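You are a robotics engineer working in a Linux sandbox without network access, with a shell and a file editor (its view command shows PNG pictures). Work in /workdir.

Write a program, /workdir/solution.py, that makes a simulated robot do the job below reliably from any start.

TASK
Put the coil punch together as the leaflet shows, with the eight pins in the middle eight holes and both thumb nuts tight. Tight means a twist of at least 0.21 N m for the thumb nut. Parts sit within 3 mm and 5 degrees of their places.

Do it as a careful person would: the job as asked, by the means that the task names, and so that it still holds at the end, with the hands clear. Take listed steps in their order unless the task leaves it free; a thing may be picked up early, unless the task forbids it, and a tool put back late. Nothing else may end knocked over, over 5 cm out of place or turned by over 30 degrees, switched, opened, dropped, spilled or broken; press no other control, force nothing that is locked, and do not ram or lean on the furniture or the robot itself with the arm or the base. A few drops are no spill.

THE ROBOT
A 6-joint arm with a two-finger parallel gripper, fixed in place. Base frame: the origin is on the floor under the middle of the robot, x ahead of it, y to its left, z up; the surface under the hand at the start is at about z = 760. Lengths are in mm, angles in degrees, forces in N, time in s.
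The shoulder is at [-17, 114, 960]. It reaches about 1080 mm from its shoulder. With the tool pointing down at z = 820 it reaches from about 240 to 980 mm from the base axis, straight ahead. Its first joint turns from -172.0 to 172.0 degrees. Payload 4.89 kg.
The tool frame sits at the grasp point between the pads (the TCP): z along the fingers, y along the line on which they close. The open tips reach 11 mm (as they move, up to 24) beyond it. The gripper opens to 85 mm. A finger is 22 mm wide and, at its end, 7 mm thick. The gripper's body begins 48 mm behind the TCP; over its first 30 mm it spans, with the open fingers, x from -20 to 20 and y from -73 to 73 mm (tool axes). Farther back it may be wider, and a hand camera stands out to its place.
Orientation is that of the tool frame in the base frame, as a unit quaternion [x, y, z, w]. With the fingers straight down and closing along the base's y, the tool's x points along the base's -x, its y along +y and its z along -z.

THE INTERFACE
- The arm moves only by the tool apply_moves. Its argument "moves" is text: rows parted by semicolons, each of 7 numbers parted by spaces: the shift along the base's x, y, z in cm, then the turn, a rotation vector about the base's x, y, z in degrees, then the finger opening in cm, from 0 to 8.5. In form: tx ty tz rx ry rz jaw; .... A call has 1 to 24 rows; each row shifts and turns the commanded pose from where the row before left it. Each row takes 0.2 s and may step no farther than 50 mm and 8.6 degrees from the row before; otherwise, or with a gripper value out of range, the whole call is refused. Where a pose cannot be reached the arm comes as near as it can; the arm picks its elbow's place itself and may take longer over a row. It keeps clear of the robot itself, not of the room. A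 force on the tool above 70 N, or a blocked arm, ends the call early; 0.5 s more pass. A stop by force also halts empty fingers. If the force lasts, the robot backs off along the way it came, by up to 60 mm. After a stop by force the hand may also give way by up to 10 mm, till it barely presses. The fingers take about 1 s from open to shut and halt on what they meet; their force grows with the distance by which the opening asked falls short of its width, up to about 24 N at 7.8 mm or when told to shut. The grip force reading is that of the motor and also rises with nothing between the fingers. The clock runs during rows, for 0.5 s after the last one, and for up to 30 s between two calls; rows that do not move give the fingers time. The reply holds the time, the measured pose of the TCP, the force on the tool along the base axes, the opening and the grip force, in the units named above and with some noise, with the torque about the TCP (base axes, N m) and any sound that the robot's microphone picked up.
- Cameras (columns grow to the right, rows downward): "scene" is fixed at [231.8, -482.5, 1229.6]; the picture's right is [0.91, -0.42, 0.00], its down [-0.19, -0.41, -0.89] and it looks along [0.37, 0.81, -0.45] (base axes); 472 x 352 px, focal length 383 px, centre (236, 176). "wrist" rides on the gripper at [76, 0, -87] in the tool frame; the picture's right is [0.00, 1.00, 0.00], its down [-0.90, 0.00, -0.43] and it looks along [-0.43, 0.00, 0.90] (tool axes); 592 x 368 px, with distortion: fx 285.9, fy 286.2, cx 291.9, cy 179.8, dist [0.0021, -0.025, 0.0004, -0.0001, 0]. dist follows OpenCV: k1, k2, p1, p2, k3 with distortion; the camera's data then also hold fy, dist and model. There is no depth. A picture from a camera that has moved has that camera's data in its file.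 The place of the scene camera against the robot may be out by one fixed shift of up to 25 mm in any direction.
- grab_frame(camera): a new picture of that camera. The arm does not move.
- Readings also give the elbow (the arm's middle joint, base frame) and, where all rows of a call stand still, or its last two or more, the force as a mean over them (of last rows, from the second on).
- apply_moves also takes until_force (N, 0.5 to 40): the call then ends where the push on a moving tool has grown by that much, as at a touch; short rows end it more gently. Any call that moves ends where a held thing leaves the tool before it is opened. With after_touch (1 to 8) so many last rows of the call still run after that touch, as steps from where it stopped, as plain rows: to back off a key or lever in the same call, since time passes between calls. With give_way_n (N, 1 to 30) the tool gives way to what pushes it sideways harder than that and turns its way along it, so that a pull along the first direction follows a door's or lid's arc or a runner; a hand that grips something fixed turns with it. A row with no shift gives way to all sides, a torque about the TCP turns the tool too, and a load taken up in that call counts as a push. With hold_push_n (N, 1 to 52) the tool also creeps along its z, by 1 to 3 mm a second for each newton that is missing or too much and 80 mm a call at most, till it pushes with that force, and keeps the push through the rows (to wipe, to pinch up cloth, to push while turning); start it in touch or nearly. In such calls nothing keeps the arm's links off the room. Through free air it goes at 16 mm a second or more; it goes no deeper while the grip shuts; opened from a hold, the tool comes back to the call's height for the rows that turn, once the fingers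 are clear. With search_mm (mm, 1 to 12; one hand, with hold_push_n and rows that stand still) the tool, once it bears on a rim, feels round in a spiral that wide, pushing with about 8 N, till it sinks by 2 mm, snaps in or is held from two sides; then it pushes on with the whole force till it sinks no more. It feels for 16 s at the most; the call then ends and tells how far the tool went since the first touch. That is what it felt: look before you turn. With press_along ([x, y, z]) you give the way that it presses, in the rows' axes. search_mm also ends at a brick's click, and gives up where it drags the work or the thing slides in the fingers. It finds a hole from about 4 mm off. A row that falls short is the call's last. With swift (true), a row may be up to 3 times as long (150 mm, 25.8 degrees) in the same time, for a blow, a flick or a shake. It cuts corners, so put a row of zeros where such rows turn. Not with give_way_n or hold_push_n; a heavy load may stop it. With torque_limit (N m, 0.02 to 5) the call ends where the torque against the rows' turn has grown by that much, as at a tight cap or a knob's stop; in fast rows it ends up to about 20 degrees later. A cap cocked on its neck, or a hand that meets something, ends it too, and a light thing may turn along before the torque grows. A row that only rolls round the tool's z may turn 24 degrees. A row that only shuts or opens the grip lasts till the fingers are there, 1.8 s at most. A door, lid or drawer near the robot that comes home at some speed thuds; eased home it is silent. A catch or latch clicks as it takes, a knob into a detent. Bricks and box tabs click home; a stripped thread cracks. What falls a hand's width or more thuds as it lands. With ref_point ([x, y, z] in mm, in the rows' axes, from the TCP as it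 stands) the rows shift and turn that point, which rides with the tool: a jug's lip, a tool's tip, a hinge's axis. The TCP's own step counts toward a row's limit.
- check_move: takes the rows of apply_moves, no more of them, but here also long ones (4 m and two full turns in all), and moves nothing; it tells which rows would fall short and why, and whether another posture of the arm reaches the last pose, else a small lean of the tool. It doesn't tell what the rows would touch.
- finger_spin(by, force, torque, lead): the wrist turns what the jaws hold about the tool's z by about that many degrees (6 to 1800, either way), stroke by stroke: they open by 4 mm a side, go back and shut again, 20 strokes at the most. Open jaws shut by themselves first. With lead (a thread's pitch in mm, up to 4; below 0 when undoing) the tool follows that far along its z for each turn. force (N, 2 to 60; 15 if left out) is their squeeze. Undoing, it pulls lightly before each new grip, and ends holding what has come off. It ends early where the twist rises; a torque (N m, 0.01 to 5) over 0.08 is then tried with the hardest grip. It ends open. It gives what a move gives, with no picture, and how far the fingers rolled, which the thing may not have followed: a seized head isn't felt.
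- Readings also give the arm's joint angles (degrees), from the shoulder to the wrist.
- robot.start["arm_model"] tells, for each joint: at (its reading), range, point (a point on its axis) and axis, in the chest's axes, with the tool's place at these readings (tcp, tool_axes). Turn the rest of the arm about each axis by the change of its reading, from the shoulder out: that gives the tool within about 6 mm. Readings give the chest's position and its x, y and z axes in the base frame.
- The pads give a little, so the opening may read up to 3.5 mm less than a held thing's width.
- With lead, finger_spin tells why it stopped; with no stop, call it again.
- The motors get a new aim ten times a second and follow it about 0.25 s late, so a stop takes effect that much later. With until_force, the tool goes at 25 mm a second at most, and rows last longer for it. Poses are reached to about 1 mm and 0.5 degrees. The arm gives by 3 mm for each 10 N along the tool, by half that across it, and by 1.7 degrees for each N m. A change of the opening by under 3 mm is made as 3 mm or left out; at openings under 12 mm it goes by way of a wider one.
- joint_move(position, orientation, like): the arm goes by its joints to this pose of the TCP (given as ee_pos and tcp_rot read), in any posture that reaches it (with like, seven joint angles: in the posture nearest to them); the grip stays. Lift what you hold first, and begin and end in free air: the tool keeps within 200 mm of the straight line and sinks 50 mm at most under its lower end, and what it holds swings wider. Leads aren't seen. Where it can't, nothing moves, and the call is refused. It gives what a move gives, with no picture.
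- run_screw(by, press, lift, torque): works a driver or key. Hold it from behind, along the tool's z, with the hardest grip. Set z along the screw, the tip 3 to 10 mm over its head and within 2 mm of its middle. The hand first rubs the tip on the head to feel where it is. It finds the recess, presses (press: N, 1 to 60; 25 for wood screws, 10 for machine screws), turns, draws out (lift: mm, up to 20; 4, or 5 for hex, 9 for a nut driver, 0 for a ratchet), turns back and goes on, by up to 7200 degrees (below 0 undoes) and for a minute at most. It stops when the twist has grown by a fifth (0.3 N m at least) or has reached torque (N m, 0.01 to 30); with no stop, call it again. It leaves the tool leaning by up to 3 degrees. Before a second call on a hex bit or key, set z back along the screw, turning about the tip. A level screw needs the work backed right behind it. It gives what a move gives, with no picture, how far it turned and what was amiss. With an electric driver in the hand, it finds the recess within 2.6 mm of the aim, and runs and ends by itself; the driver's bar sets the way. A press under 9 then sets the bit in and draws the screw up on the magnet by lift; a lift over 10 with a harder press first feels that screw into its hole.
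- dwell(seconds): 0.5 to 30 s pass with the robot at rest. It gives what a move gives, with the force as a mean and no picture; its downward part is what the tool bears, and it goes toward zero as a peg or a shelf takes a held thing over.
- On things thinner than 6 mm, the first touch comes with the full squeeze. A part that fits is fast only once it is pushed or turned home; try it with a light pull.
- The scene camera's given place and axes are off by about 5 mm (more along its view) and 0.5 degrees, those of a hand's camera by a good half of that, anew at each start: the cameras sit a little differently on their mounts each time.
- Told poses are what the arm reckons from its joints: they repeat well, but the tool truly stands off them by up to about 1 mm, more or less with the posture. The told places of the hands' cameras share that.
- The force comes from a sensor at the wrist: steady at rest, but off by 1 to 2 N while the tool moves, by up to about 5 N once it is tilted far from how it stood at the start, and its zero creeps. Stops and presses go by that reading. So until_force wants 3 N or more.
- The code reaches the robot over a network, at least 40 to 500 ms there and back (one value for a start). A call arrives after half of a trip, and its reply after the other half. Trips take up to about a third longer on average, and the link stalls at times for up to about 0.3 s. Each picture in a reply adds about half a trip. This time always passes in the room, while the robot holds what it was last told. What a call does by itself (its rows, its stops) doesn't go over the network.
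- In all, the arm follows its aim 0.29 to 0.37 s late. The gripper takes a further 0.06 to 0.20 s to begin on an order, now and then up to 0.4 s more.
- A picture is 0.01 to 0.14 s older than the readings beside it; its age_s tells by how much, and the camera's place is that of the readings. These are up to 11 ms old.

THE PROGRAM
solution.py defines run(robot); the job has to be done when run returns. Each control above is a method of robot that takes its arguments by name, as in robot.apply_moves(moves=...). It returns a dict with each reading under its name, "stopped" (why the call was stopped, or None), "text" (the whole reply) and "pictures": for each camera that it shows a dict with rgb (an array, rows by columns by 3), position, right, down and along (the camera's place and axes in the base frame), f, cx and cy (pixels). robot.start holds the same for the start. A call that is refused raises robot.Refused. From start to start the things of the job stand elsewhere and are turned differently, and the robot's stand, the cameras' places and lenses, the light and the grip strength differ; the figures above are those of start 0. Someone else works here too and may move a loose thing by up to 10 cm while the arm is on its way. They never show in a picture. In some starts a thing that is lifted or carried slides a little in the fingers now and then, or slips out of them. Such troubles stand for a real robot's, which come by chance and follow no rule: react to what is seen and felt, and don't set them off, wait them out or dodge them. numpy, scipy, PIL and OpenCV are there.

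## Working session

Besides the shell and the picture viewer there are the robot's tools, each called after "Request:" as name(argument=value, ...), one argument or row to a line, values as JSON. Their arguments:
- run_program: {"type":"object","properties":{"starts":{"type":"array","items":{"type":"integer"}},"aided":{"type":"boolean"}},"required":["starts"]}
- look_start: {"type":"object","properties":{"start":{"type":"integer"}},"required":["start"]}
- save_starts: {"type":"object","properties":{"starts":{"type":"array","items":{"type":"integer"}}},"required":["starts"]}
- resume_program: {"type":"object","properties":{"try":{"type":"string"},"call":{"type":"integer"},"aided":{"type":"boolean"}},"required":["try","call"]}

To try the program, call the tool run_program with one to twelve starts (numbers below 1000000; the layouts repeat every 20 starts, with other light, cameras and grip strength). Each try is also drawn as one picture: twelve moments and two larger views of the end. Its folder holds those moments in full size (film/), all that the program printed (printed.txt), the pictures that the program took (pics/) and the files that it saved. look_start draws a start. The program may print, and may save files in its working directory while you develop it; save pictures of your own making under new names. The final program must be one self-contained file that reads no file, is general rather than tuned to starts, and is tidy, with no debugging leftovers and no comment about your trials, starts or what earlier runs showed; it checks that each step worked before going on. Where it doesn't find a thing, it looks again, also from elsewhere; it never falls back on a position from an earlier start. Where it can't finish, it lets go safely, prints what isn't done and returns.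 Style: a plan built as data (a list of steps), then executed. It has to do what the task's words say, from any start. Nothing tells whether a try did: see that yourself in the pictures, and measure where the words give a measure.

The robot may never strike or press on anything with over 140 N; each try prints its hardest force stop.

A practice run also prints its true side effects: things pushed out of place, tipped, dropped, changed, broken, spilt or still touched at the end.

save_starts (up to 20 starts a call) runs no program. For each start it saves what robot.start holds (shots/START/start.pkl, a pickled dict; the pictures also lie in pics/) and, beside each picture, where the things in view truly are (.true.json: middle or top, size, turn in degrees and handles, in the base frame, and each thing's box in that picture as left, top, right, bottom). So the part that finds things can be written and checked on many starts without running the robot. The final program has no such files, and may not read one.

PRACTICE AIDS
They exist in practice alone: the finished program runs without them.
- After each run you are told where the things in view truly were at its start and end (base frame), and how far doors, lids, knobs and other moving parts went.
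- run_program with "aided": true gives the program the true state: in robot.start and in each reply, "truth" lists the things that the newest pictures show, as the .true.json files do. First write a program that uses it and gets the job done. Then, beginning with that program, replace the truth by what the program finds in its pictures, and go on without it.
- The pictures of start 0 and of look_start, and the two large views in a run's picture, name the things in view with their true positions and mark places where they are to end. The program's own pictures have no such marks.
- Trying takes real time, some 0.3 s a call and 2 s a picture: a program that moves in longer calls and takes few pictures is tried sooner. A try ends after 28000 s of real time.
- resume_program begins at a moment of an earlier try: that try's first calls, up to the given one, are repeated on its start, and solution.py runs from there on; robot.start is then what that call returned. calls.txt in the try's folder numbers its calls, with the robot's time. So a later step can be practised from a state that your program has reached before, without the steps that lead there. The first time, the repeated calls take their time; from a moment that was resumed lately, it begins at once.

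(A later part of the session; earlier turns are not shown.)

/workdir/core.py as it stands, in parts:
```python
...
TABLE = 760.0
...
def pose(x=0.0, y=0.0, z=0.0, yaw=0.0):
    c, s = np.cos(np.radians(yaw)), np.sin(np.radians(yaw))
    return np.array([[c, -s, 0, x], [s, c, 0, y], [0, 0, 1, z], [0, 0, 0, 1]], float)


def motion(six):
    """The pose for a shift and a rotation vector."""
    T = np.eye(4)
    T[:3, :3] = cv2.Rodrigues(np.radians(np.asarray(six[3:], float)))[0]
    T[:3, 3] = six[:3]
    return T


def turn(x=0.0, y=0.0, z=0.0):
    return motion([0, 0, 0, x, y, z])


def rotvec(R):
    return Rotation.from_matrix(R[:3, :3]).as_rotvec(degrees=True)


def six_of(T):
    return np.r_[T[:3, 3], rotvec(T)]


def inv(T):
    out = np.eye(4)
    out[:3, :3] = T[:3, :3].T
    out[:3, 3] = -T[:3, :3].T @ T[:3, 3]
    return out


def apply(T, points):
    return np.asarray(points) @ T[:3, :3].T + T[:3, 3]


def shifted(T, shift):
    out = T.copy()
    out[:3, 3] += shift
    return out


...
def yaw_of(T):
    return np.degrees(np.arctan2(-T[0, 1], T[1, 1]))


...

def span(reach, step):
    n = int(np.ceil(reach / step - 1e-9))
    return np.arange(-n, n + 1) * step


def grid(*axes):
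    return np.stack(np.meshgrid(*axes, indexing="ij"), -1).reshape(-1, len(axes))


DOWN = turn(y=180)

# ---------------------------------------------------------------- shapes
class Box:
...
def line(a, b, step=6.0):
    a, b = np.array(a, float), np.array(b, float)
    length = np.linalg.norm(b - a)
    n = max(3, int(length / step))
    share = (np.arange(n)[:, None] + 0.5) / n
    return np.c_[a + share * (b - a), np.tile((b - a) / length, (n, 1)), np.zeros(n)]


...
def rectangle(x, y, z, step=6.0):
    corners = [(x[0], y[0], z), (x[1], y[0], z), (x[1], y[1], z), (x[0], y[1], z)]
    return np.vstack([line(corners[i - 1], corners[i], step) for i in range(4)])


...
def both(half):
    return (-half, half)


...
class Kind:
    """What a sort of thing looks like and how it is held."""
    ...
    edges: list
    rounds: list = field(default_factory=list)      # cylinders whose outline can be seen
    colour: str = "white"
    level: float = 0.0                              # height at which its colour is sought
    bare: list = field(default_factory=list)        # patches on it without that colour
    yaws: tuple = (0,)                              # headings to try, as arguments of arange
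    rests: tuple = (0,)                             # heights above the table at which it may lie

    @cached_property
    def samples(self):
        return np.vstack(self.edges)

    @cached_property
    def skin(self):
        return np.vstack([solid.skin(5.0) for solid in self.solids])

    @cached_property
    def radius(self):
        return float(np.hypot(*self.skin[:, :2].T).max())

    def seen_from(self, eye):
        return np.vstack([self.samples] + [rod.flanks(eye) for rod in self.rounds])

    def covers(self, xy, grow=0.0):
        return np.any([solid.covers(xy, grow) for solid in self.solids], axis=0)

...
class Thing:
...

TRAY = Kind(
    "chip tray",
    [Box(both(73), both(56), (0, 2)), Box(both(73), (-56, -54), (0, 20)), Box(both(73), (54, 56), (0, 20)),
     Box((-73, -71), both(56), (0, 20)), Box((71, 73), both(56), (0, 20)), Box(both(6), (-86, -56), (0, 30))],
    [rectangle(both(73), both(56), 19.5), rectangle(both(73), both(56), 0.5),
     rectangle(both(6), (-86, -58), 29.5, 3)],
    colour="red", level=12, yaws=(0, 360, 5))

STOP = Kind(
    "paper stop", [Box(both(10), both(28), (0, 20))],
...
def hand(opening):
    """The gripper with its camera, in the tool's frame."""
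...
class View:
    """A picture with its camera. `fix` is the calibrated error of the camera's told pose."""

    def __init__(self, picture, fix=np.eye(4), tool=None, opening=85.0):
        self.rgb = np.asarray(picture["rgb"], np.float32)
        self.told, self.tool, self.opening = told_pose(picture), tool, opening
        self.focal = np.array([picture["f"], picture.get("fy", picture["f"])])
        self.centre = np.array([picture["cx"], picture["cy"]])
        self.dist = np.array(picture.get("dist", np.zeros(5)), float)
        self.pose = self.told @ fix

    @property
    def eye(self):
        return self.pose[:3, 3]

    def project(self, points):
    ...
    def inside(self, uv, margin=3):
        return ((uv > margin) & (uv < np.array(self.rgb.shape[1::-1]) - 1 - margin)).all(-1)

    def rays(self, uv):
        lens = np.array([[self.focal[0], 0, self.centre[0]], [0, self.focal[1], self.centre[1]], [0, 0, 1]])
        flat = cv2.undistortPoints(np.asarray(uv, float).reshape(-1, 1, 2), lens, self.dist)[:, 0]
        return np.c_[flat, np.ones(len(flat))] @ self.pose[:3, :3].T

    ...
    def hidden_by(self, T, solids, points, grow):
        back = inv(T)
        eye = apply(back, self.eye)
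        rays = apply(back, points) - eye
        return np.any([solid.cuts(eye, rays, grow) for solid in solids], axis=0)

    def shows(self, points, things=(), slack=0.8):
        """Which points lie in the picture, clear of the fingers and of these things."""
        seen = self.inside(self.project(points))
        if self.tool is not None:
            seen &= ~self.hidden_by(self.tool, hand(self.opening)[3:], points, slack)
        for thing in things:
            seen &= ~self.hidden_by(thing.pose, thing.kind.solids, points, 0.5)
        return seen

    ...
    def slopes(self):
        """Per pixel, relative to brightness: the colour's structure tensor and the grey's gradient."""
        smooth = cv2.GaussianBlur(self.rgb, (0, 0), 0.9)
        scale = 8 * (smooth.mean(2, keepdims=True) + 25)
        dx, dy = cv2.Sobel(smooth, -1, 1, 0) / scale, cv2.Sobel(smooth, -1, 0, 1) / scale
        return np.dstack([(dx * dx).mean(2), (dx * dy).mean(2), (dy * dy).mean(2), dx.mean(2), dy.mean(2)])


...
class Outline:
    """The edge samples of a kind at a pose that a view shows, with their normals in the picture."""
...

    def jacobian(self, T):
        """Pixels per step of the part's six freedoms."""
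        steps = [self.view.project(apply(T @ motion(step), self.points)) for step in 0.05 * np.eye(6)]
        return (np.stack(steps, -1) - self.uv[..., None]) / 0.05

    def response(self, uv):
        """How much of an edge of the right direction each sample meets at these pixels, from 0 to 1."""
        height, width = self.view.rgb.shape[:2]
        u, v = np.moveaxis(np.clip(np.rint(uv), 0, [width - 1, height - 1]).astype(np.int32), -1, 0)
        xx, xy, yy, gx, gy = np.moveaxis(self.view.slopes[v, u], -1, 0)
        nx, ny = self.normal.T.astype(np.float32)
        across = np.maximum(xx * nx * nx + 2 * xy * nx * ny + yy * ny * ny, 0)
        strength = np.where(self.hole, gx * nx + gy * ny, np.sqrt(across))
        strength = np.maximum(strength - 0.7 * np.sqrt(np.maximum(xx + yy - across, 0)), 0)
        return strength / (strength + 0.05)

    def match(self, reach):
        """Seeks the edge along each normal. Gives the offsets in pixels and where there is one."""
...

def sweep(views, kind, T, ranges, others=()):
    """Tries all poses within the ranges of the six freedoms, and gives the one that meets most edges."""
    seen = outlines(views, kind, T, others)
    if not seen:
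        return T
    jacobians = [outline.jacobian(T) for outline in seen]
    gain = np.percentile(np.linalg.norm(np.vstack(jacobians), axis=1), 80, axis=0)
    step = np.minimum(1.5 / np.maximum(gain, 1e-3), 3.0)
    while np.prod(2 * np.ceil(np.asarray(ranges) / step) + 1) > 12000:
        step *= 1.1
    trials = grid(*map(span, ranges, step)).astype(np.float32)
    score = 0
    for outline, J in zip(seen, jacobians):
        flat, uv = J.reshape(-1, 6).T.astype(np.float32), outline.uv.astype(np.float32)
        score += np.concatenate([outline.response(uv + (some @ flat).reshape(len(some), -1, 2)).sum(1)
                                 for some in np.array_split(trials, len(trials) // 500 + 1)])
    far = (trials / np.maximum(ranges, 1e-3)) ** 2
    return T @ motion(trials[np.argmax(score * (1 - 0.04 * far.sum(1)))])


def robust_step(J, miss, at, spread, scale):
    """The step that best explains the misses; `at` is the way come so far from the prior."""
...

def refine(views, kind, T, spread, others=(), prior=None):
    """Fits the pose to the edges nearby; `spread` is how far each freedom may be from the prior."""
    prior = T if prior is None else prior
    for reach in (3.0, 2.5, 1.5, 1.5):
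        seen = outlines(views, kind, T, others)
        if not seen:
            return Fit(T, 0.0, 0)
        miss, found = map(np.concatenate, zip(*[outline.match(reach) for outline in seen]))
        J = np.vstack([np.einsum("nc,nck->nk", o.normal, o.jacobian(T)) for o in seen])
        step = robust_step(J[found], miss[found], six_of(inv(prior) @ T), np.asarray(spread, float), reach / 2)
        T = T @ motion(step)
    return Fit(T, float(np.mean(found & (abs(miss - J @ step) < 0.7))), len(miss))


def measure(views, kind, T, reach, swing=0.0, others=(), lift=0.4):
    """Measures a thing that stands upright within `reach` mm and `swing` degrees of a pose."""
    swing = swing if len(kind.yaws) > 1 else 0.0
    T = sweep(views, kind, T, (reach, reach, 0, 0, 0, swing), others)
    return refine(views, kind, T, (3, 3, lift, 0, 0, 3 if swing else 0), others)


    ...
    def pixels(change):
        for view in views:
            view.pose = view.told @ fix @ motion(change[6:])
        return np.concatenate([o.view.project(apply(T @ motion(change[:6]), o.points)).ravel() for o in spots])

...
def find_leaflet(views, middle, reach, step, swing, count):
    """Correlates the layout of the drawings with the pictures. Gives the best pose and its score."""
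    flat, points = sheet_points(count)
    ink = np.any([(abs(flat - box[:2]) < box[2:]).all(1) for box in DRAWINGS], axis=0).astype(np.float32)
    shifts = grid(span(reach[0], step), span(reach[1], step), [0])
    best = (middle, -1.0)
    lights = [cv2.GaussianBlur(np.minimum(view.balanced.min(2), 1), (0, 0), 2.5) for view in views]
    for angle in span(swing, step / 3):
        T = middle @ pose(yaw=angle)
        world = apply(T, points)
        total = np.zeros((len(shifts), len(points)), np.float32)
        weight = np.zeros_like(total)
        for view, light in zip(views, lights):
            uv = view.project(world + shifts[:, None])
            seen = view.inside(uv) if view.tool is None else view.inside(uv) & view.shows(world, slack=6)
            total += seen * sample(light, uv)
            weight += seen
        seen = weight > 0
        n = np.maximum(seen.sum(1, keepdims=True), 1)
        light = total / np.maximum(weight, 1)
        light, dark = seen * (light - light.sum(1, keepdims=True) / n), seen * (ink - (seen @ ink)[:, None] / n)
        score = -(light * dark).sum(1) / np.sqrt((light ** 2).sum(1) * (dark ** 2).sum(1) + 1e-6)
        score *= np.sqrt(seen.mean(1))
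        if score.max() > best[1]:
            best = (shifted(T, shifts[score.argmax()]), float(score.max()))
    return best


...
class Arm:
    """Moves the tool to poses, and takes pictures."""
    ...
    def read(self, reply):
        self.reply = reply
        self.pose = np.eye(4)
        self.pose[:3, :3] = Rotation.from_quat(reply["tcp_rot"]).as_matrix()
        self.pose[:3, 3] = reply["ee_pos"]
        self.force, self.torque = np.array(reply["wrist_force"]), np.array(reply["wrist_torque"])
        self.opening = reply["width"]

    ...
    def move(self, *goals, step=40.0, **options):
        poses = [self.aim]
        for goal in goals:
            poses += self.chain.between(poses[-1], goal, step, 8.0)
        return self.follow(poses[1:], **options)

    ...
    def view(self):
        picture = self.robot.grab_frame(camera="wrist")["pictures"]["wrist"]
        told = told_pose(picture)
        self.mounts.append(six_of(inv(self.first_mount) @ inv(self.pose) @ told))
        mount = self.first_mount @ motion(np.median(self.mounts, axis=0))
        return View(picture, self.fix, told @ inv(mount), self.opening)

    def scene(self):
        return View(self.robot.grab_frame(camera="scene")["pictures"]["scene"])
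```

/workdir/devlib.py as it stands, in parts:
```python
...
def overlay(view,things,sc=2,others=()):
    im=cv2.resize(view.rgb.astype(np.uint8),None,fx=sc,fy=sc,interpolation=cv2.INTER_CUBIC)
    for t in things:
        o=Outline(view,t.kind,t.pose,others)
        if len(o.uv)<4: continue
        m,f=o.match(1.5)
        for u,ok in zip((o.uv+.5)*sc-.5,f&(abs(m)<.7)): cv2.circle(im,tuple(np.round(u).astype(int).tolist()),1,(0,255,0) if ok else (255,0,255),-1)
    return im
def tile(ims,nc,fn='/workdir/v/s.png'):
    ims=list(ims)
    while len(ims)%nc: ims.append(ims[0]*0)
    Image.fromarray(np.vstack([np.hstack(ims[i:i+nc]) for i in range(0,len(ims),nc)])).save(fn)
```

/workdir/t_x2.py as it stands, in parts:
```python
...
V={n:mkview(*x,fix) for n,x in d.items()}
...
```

View /workdir/v/s.png

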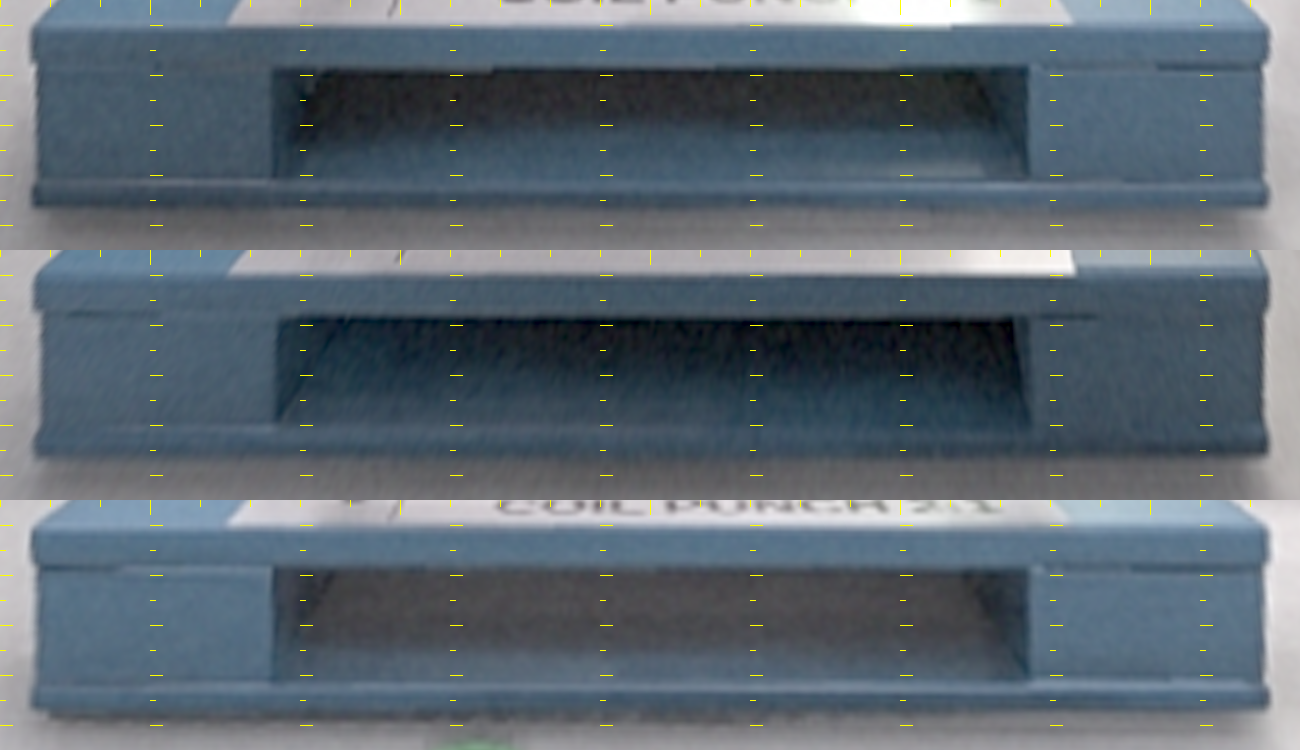

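View /workdir/v/s1.png

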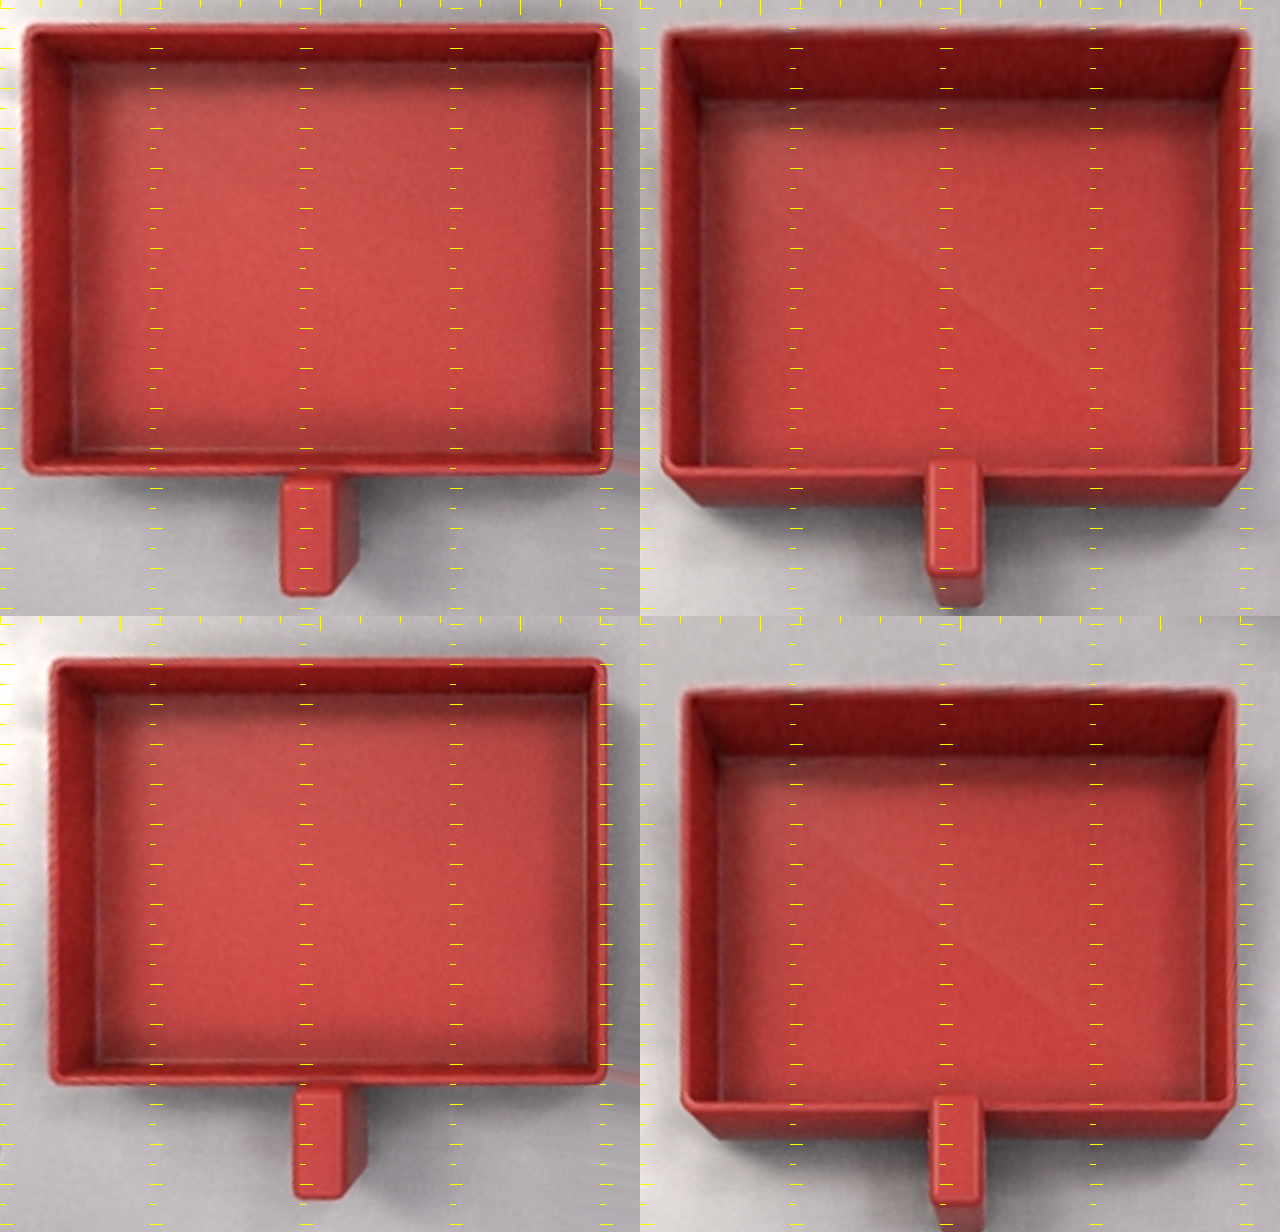

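```bash
cd /workdir && cat > t_x3.py <<'EOF'
from t_x2 import *
from scipy.optimize import least_squares
def fitgeo(views,build,p0,T,solids,sig):
    p=np.r_[np.zeros(3),p0].astype(float); 
    for reach in (3,2.5,2,1.5,1.5):
        E=build(p[3:]); Tn=T@pose(p[0],p[1],0,p[2]); obs=[]
        for v in views:
            k=Kind('k',solids(p[3:]),[E]); o=Outline(v,k,Tn); m,f=o.match(reach)
            idx=[np.where((E[:,:3]==q).all(1))[0][0] for q in o.points]
            obs.append((v,np.array(idx)[f],(o.uv+o.normal*m[:,None])[f],o.normal[f]))
        def res(q):
            E=build(q[3:]); Tn=T@pose(q[0],q[1],0,q[2])
            return np.concatenate([((v.project(apply(Tn,E[i,:3]))-uv)*n).sum(1) for v,i,uv,n in obs]+[(q[3:]-p0)/sig])
        r=least_squares(res,p,loss='cauchy',f_scale=.5); p=r.x
    print(p.round(2),np.median(abs(r.fun))); return p,T@pose(p[0],p[1],0,p[2])
def L(a,b,n):
    return line(a,b,np.linalg.norm(np.array(a,float)-b)/(n+.5))
def R(x,y,z,n):
    c=[(x[0],y[0],z),(x[1],y[0],z),(x[1],y[1],z),(x[0],y[1],z)]
    return np.vstack([L(c[i-1],c[i],n) for i in range(4)])
def build(p):
    ax,ay,h,bx,by,zf,w,ye,H,cx,cy,ix,iy,ys=p
    return np.vstack([R(both(ax),both(ay),h,20),R(both(bx),both(by),zf,20),R(both(w),(ye,ys),H,6),R(both(cx),both(cy),0.5,20),R(both(ix),both(iy),h-.3,20)])
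def solids(p):
    ax,ay,h,bx,by,zf,w,ye,H,cx,cy,ix,iy,ys=p
    return [Box(both(ax),both(ay),(0,zf)),Box(both(ax),(-ay,-by),(0,h)),Box(both(ax),(by,ay),(0,h)),Box((-ax,-bx),both(ay),(0,h)),Box((bx,ax),both(ay),(0,h)),Box(both(w),(ye,ys),(0,H))]
views=[V[f'tray{i}'] for i in range(4)]
T=measure(views,TRAY,pose(846,74,TABLE,-166)@pose(0,15),6,3).pose; T[2,3]=760
p,T=fitgeo(views,build,np.array([73.7,56,20,71.5,53.5,2.5,6.5,-86,30,73.7,56,71.5,53.5,-57]),T@pose(-.8,0),solids,2)
k=Kind('k',solids(p[3:]),[build(p[3:])])
tile([overlay(v,[Thing(k,T)])[:520,200:950] for v in views]+[cv2.resize(V[n].rgb.astype(np.uint8),(750,466))  if 0 else np.pad(cv2.resize(V[n].rgb.astype(np.uint8),(750,466)),((0,54),(0,0),(0,0))) for n in ('rest0','rest1')],2)
EOF
OMP_NUM_THREADS=1 python3 t_x3.py
```

```text
[ -0.3  -0.    0.   74.1  56.3  19.8  70.3  52.7   5.1   5.9 -84.5  28.7  73.8  56.1  71.7  54.4 -57. ] 0.2136570417780905
```

View /workdir/v/s.png

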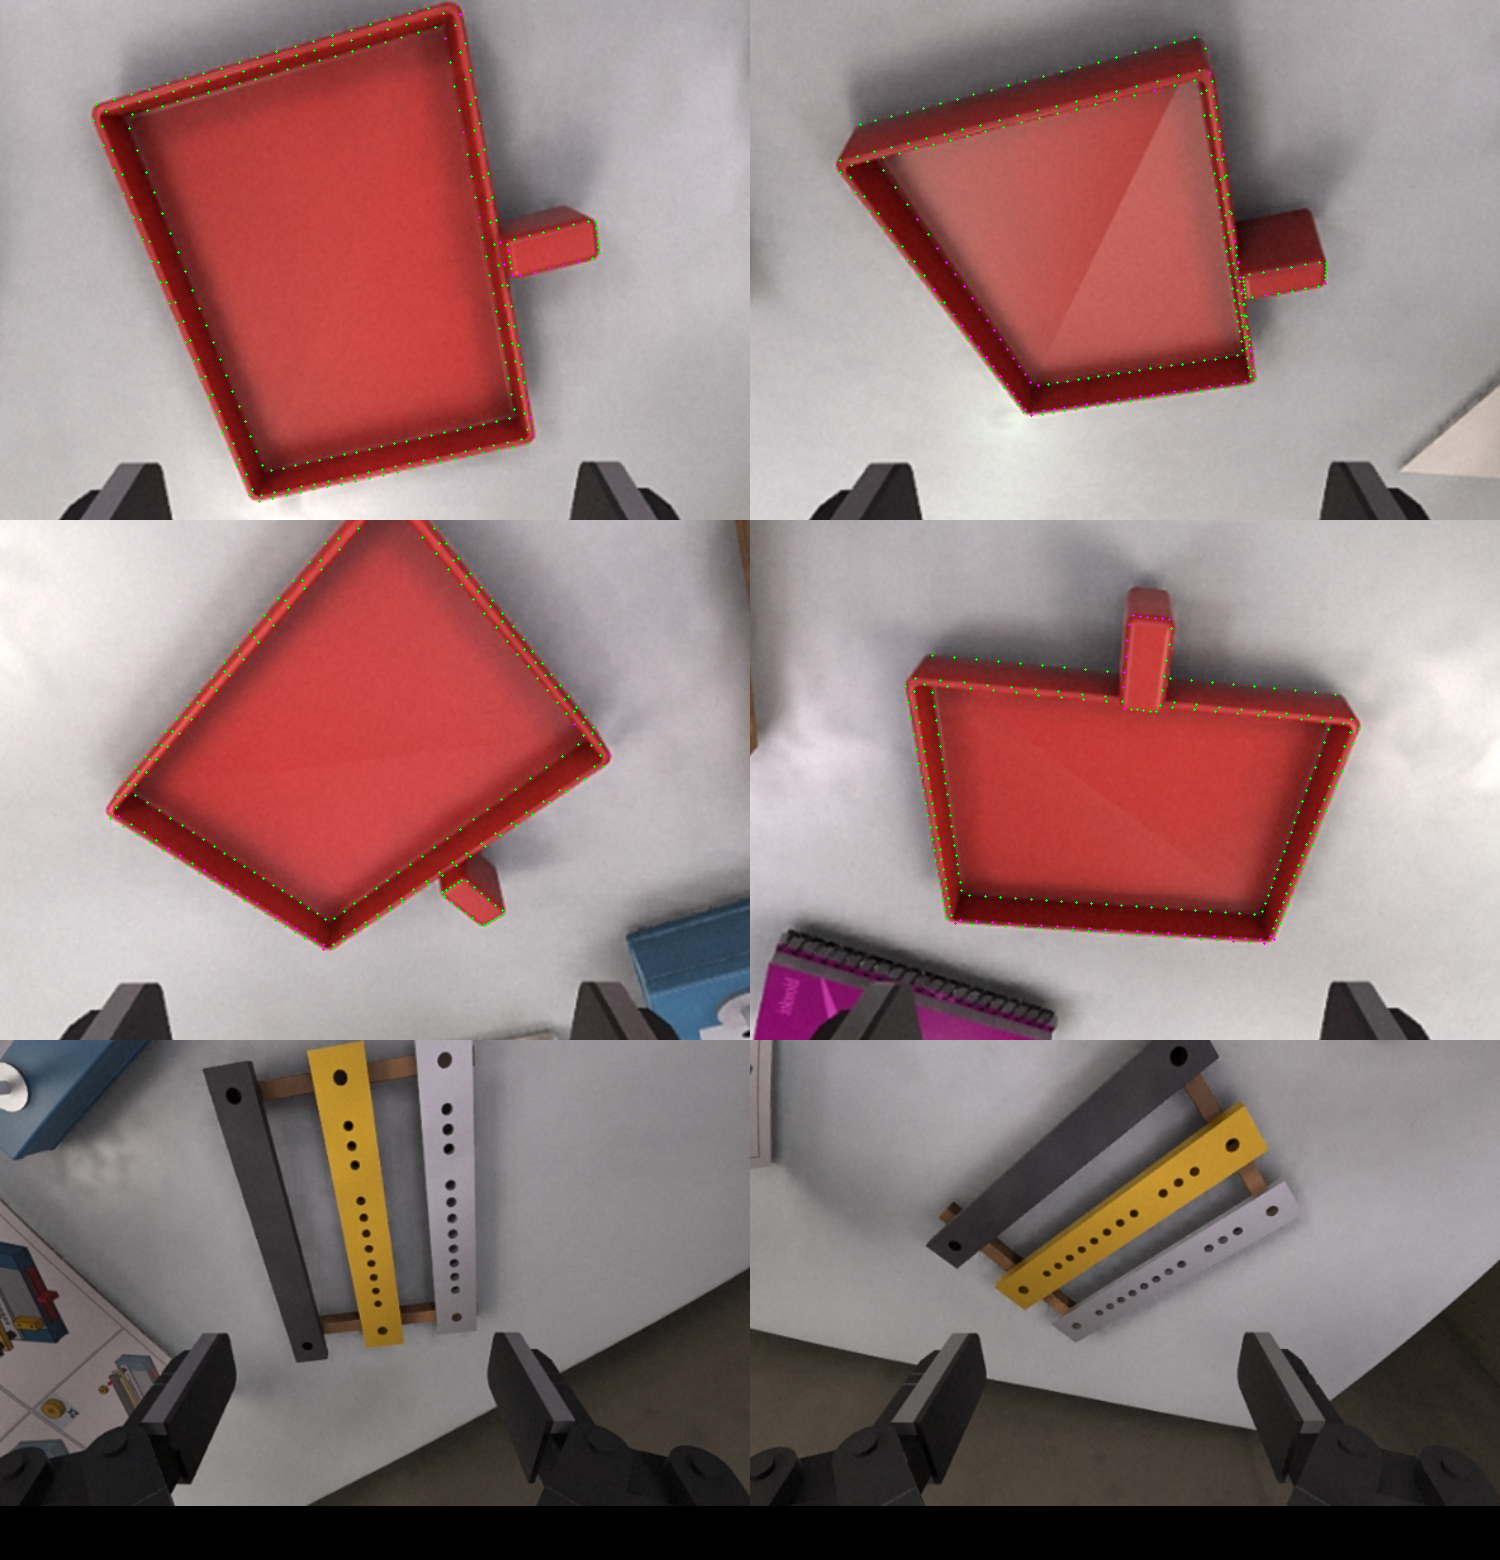

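```bash
cd /workdir && python3 - <<'EOF'
import re
p='src/a_head.py'; s=open(p).read()
s=s.replace('''def shifted(T, shift):''','''def nudged(T, step, pivot):
    """The pose after a small motion about a pivot that is given in its own frame."""
    return T @ pivot @ motion(step) @ inv(pivot)


def shifted(T, shift):''')
s=s.replace('''DOWN = turn(y=180)
''','''SAME, DOWN = np.eye(4), turn(y=180)

''')
s=s.replace('''def span(reach, step):''','''def angle_between(A, B):
    return float(np.linalg.norm(rotvec(inv(A) @ B)))


def span(reach, step):''')
open(p,'w').write(s)

p='src/b_shapes.py'; s=open(p).read()
a=s.index('TRAY = Kind('); b=s.index('STOP = Kind(')
s=s[:a]+'''TRAY = Kind(
    "chip tray",
    [Box(both(74), both(56), (0, 3)), Box(both(74), (-56, -54), (0, 20)), Box(both(74), (54, 56), (0, 20)),
     Box((-74, -72), both(56), (0, 20)), Box((72, 74), both(56), (0, 20)), Box(both(6), (-85, -57), (0, 29))],
    [rectangle(both(74.1), both(56.3), 19.8, 4), rectangle(both(73.8), both(56.1), 0.5, 8),
     rectangle(both(70.3), both(52.7), 5.1, 8), rectangle(both(6.1), (-84.7, -57), 28.8, 2.5)],
    colour="red", level=12, yaws=(0, 360, 5))

'''+s[b:]
open(p,'w').write(s)

p='src/c_view.py'; s=open(p).read()
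s=s.replace('''    """A picture with its camera. `fix` is the calibrated error of the camera's told pose."""

    def __init__(self, picture, fix=np.eye(4), tool=None, opening=85.0):''','''    """A picture of the hand camera. `fix` is the calibrated error of the camera's told pose."""

    def __init__(self, picture, fix, tool, opening):''')
s=s.replace('''        self.focal = np.array([picture["f"], picture.get("fy", picture["f"])])''','''        self.load = None        # what the fingers hold
        self.focal = np.array([picture["f"], picture.get("fy", picture["f"])])''')
s=s.replace('''        """Which points lie in the picture, clear of the fingers and of these things."""
        seen = self.inside(self.project(points))
        if self.tool is not None:
            seen &= ~self.hidden_by(self.tool, hand(self.opening)[3:], points, slack)
        for thing in things:
            seen &= ~self.hidden_by(thing.pose, thing.kind.solids, points, 0.5)
        return seen''','''        """Which points lie in the picture, clear of the fingers, of their load and of these things."""
        seen = self.inside(self.project(points))
        covers = [(self.tool, hand(self.opening)[3:])]
        covers += [(thing.pose, thing.kind.solids) for thing in (self.load, *things) if thing]
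        for T, solids in covers:
            seen[seen] = ~self.hidden_by(T, solids, points[seen], slack)
        return seen''')
s=s.replace('''    def jacobian(self, T):
        """Pixels per step of the part's six freedoms."""
        steps = [self.view.project(apply(T @ motion(step), self.points)) for step in 0.05 * np.eye(6)]''','''    def jacobian(self, T, pivot):
        """Pixels per step of the part's six freedoms."""
        steps = [self.view.project(apply(nudged(T, step, pivot), self.points)) for step in 0.05 * np.eye(6)]''')
s=s.replace('def sweep(views, kind, T, ranges, others=()):','def sweep(views, kind, T, ranges, others=(), pivot=SAME):')
s=s.replace('outline.jacobian(T) for','outline.jacobian(T, pivot) for')
s=s.replace('return T @ motion(trials[np.argmax(score * (1 - 0.04 * far.sum(1)))])','return nudged(T, trials[np.argmax(score * (1 - 0.04 * far.sum(1)))], pivot)')
s=s.replace('def refine(views, kind, T, spread, others=(), prior=None):','def refine(views, kind, T, spread, others=(), pivot=SAME, prior=None):')
s=s.replace('o.jacobian(T))','o.jacobian(T, pivot))')
s=s.replace('''        step = robust_step(J[found], miss[found], six_of(inv(prior) @ T), np.asarray(spread, float), reach / 2)
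        T = T @ motion(step)''','''        at = six_of(inv(prior @ pivot) @ T @ pivot)
        step = robust_step(J[found], miss[found], at, np.asarray(spread, float), reach / 2)
        T = nudged(T, step, pivot)''')
s=s.replace("seen = view.inside(uv) if view.tool is None else view.inside(uv) & view.shows(world, slack=6)","seen = view.inside(uv) & ~view.fingers[tuple(np.moveaxis(view.pixel(uv), -1, 0))]")
s=s.replace('''    def rays(self, uv):''','''    def pixel(self, uv):
        """Row and column of the nearest pixels."""
        return np.clip(np.rint(uv[..., ::-1]), 0, np.array(self.rgb.shape[:2]) - 1).astype(np.int32)

    def rays(self, uv):''')
s=s.replace('''    @cached_property
    def balanced(self):''','''    @cached_property
    def fingers(self):
        """The pixels on and next to the fingers."""
        height, width = self.rgb.shape[:2]
        rays = self.rays(grid(np.arange(2, height + 2, 4), np.arange(2, width + 2, 4))[:, ::-1])
        mask = self.hidden_by(self.tool, hand(self.opening)[3:], self.eye + 500 * rays, 4)
        return np.kron(mask.reshape(-(-height // 4), -1), np.ones((4, 4), bool))

    @cached_property
    def balanced(self):''')
s=s.replace('''        height, width = self.view.rgb.shape[:2]
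        u, v = np.moveaxis(np.clip(np.rint(uv), 0, [width - 1, height - 1]).astype(np.int32), -1, 0)
        xx, xy, yy, gx, gy = np.moveaxis(self.view.slopes[v, u], -1, 0)''','''        rows, columns = np.moveaxis(self.view.pixel(uv), -1, 0)
        xx, xy, yy, gx, gy = np.moveaxis(self.view.slopes[rows, columns], -1, 0)''')
open(p,'w').write(s)

p='src/e_arm.py'; s=open(p).read()
a=s.index('    def scene(self):'); s=s[:a].rstrip()+'\n\n'
open(p,'w').write(s)
EOF
cat > build.sh <<'EOF'
#!/bin/sh
cd /workdir; cat src/*.py > core.py; cat core.py $@ > solution.py
EOF
chmod +x build.sh
cat > dev_survey.py <<'EOF'

import pickle
def overlook(point):
    radius, azimuth = np.hypot(*point), np.degrees(np.arctan2(point[1], point[0]))
    reach = np.clip(radius - 35, 380, 780)
    lean = max(0.0, np.degrees(np.arctan2(radius - reach + 76, 445)) - 14)
    return pose(yaw=azimuth) @ pose(reach, 0, TABLE + 360) @ DOWN @ turn(y=-0.8 * lean)
def pack(views): return [(v.rgb.astype(np.uint8),v.told,v.tool,v.opening) for v in views]
def run(robot):
    arm=Arm(robot)
    xy=arm.aim[:2,3]*400/np.hypot(*arm.aim[:2,3])
    arm.move(shifted(arm.aim,[0,0,1120-arm.aim[2,3]]),jaw=85)
    first=[]
    for yaw in (-40,0,40):
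        arm.move(pose(*xy,1120,yaw)@DOWN@turn(y=-48),rest=1); first.append(arm.view())
    T,sc=find_leaflet(first,pose(850,100,TABLE,-90),(750,300),24,24,18)
    print(T[:2,3],yaw_of(T),sc)
    T,sc=find_leaflet(first,T,(30,30),5,6,10)
    print(T[:2,3],yaw_of(T),sc)
    pickle.dump(dict(leaf=T,first=pack(first)),open('first.pkl','wb'))
EOF
./build.sh dev_survey.py; grep -n "def find_leaflet" -A12 core.py | head -30
```

```text
605:def find_leaflet(views, middle, reach, step, swing, count):
606-    """Correlates the layout of the drawings with the pictures. Gives the best pose and its score."""
607-    flat, points = sheet_points(count)
608-    ink = np.any([(abs(flat - box[:2]) < box[2:]).all(1) for box in DRAWINGS], axis=0).astype(np.float32)
609-    shifts = grid(span(reach[0], step), span(reach[1], step), [0])
610-    best = (middle, -1.0)
611-    lights = [cv2.GaussianBlur(np.minimum(view.balanced.min(2), 1), (0, 0), 2.5) for view in views]
612-    for angle in span(swing, step / 3):
613-        T = middle @ pose(yaw=angle)
614-        world = apply(T, points)
615-        total = np.zeros((len(shifts), len(points)), np.float32)
616-        weight = np.zeros_like(total)
617-        for view, light in zip(views, lights):
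```

```bash
cd /workdir && sed -i 's/(750,300),24/(300,750),24/' dev_survey.py && cat >> dev_survey.py <<'EOF'
    views=[]
    ys=T[1,3]+np.array([130,-130,-390,-650])
    if abs(arm.aim[1,3]-ys[0])>abs(arm.aim[1,3]-ys[-1]): ys=ys[::-1]
    for i,y in enumerate(ys):
        for x in (470,720,970)[::1-2*(i%2)]:
            if x>T[0,3] and y>T[1,3]-150: continue
            arm.move(overlook((x,y)),rest=1)
            views.append(arm.view())
    pickle.dump(dict(leaf=T,first=pack(first),views=pack(views)),open('survey.pkl','wb'))
EOF
./build.sh dev_survey.py
```

```text
(no output)
```

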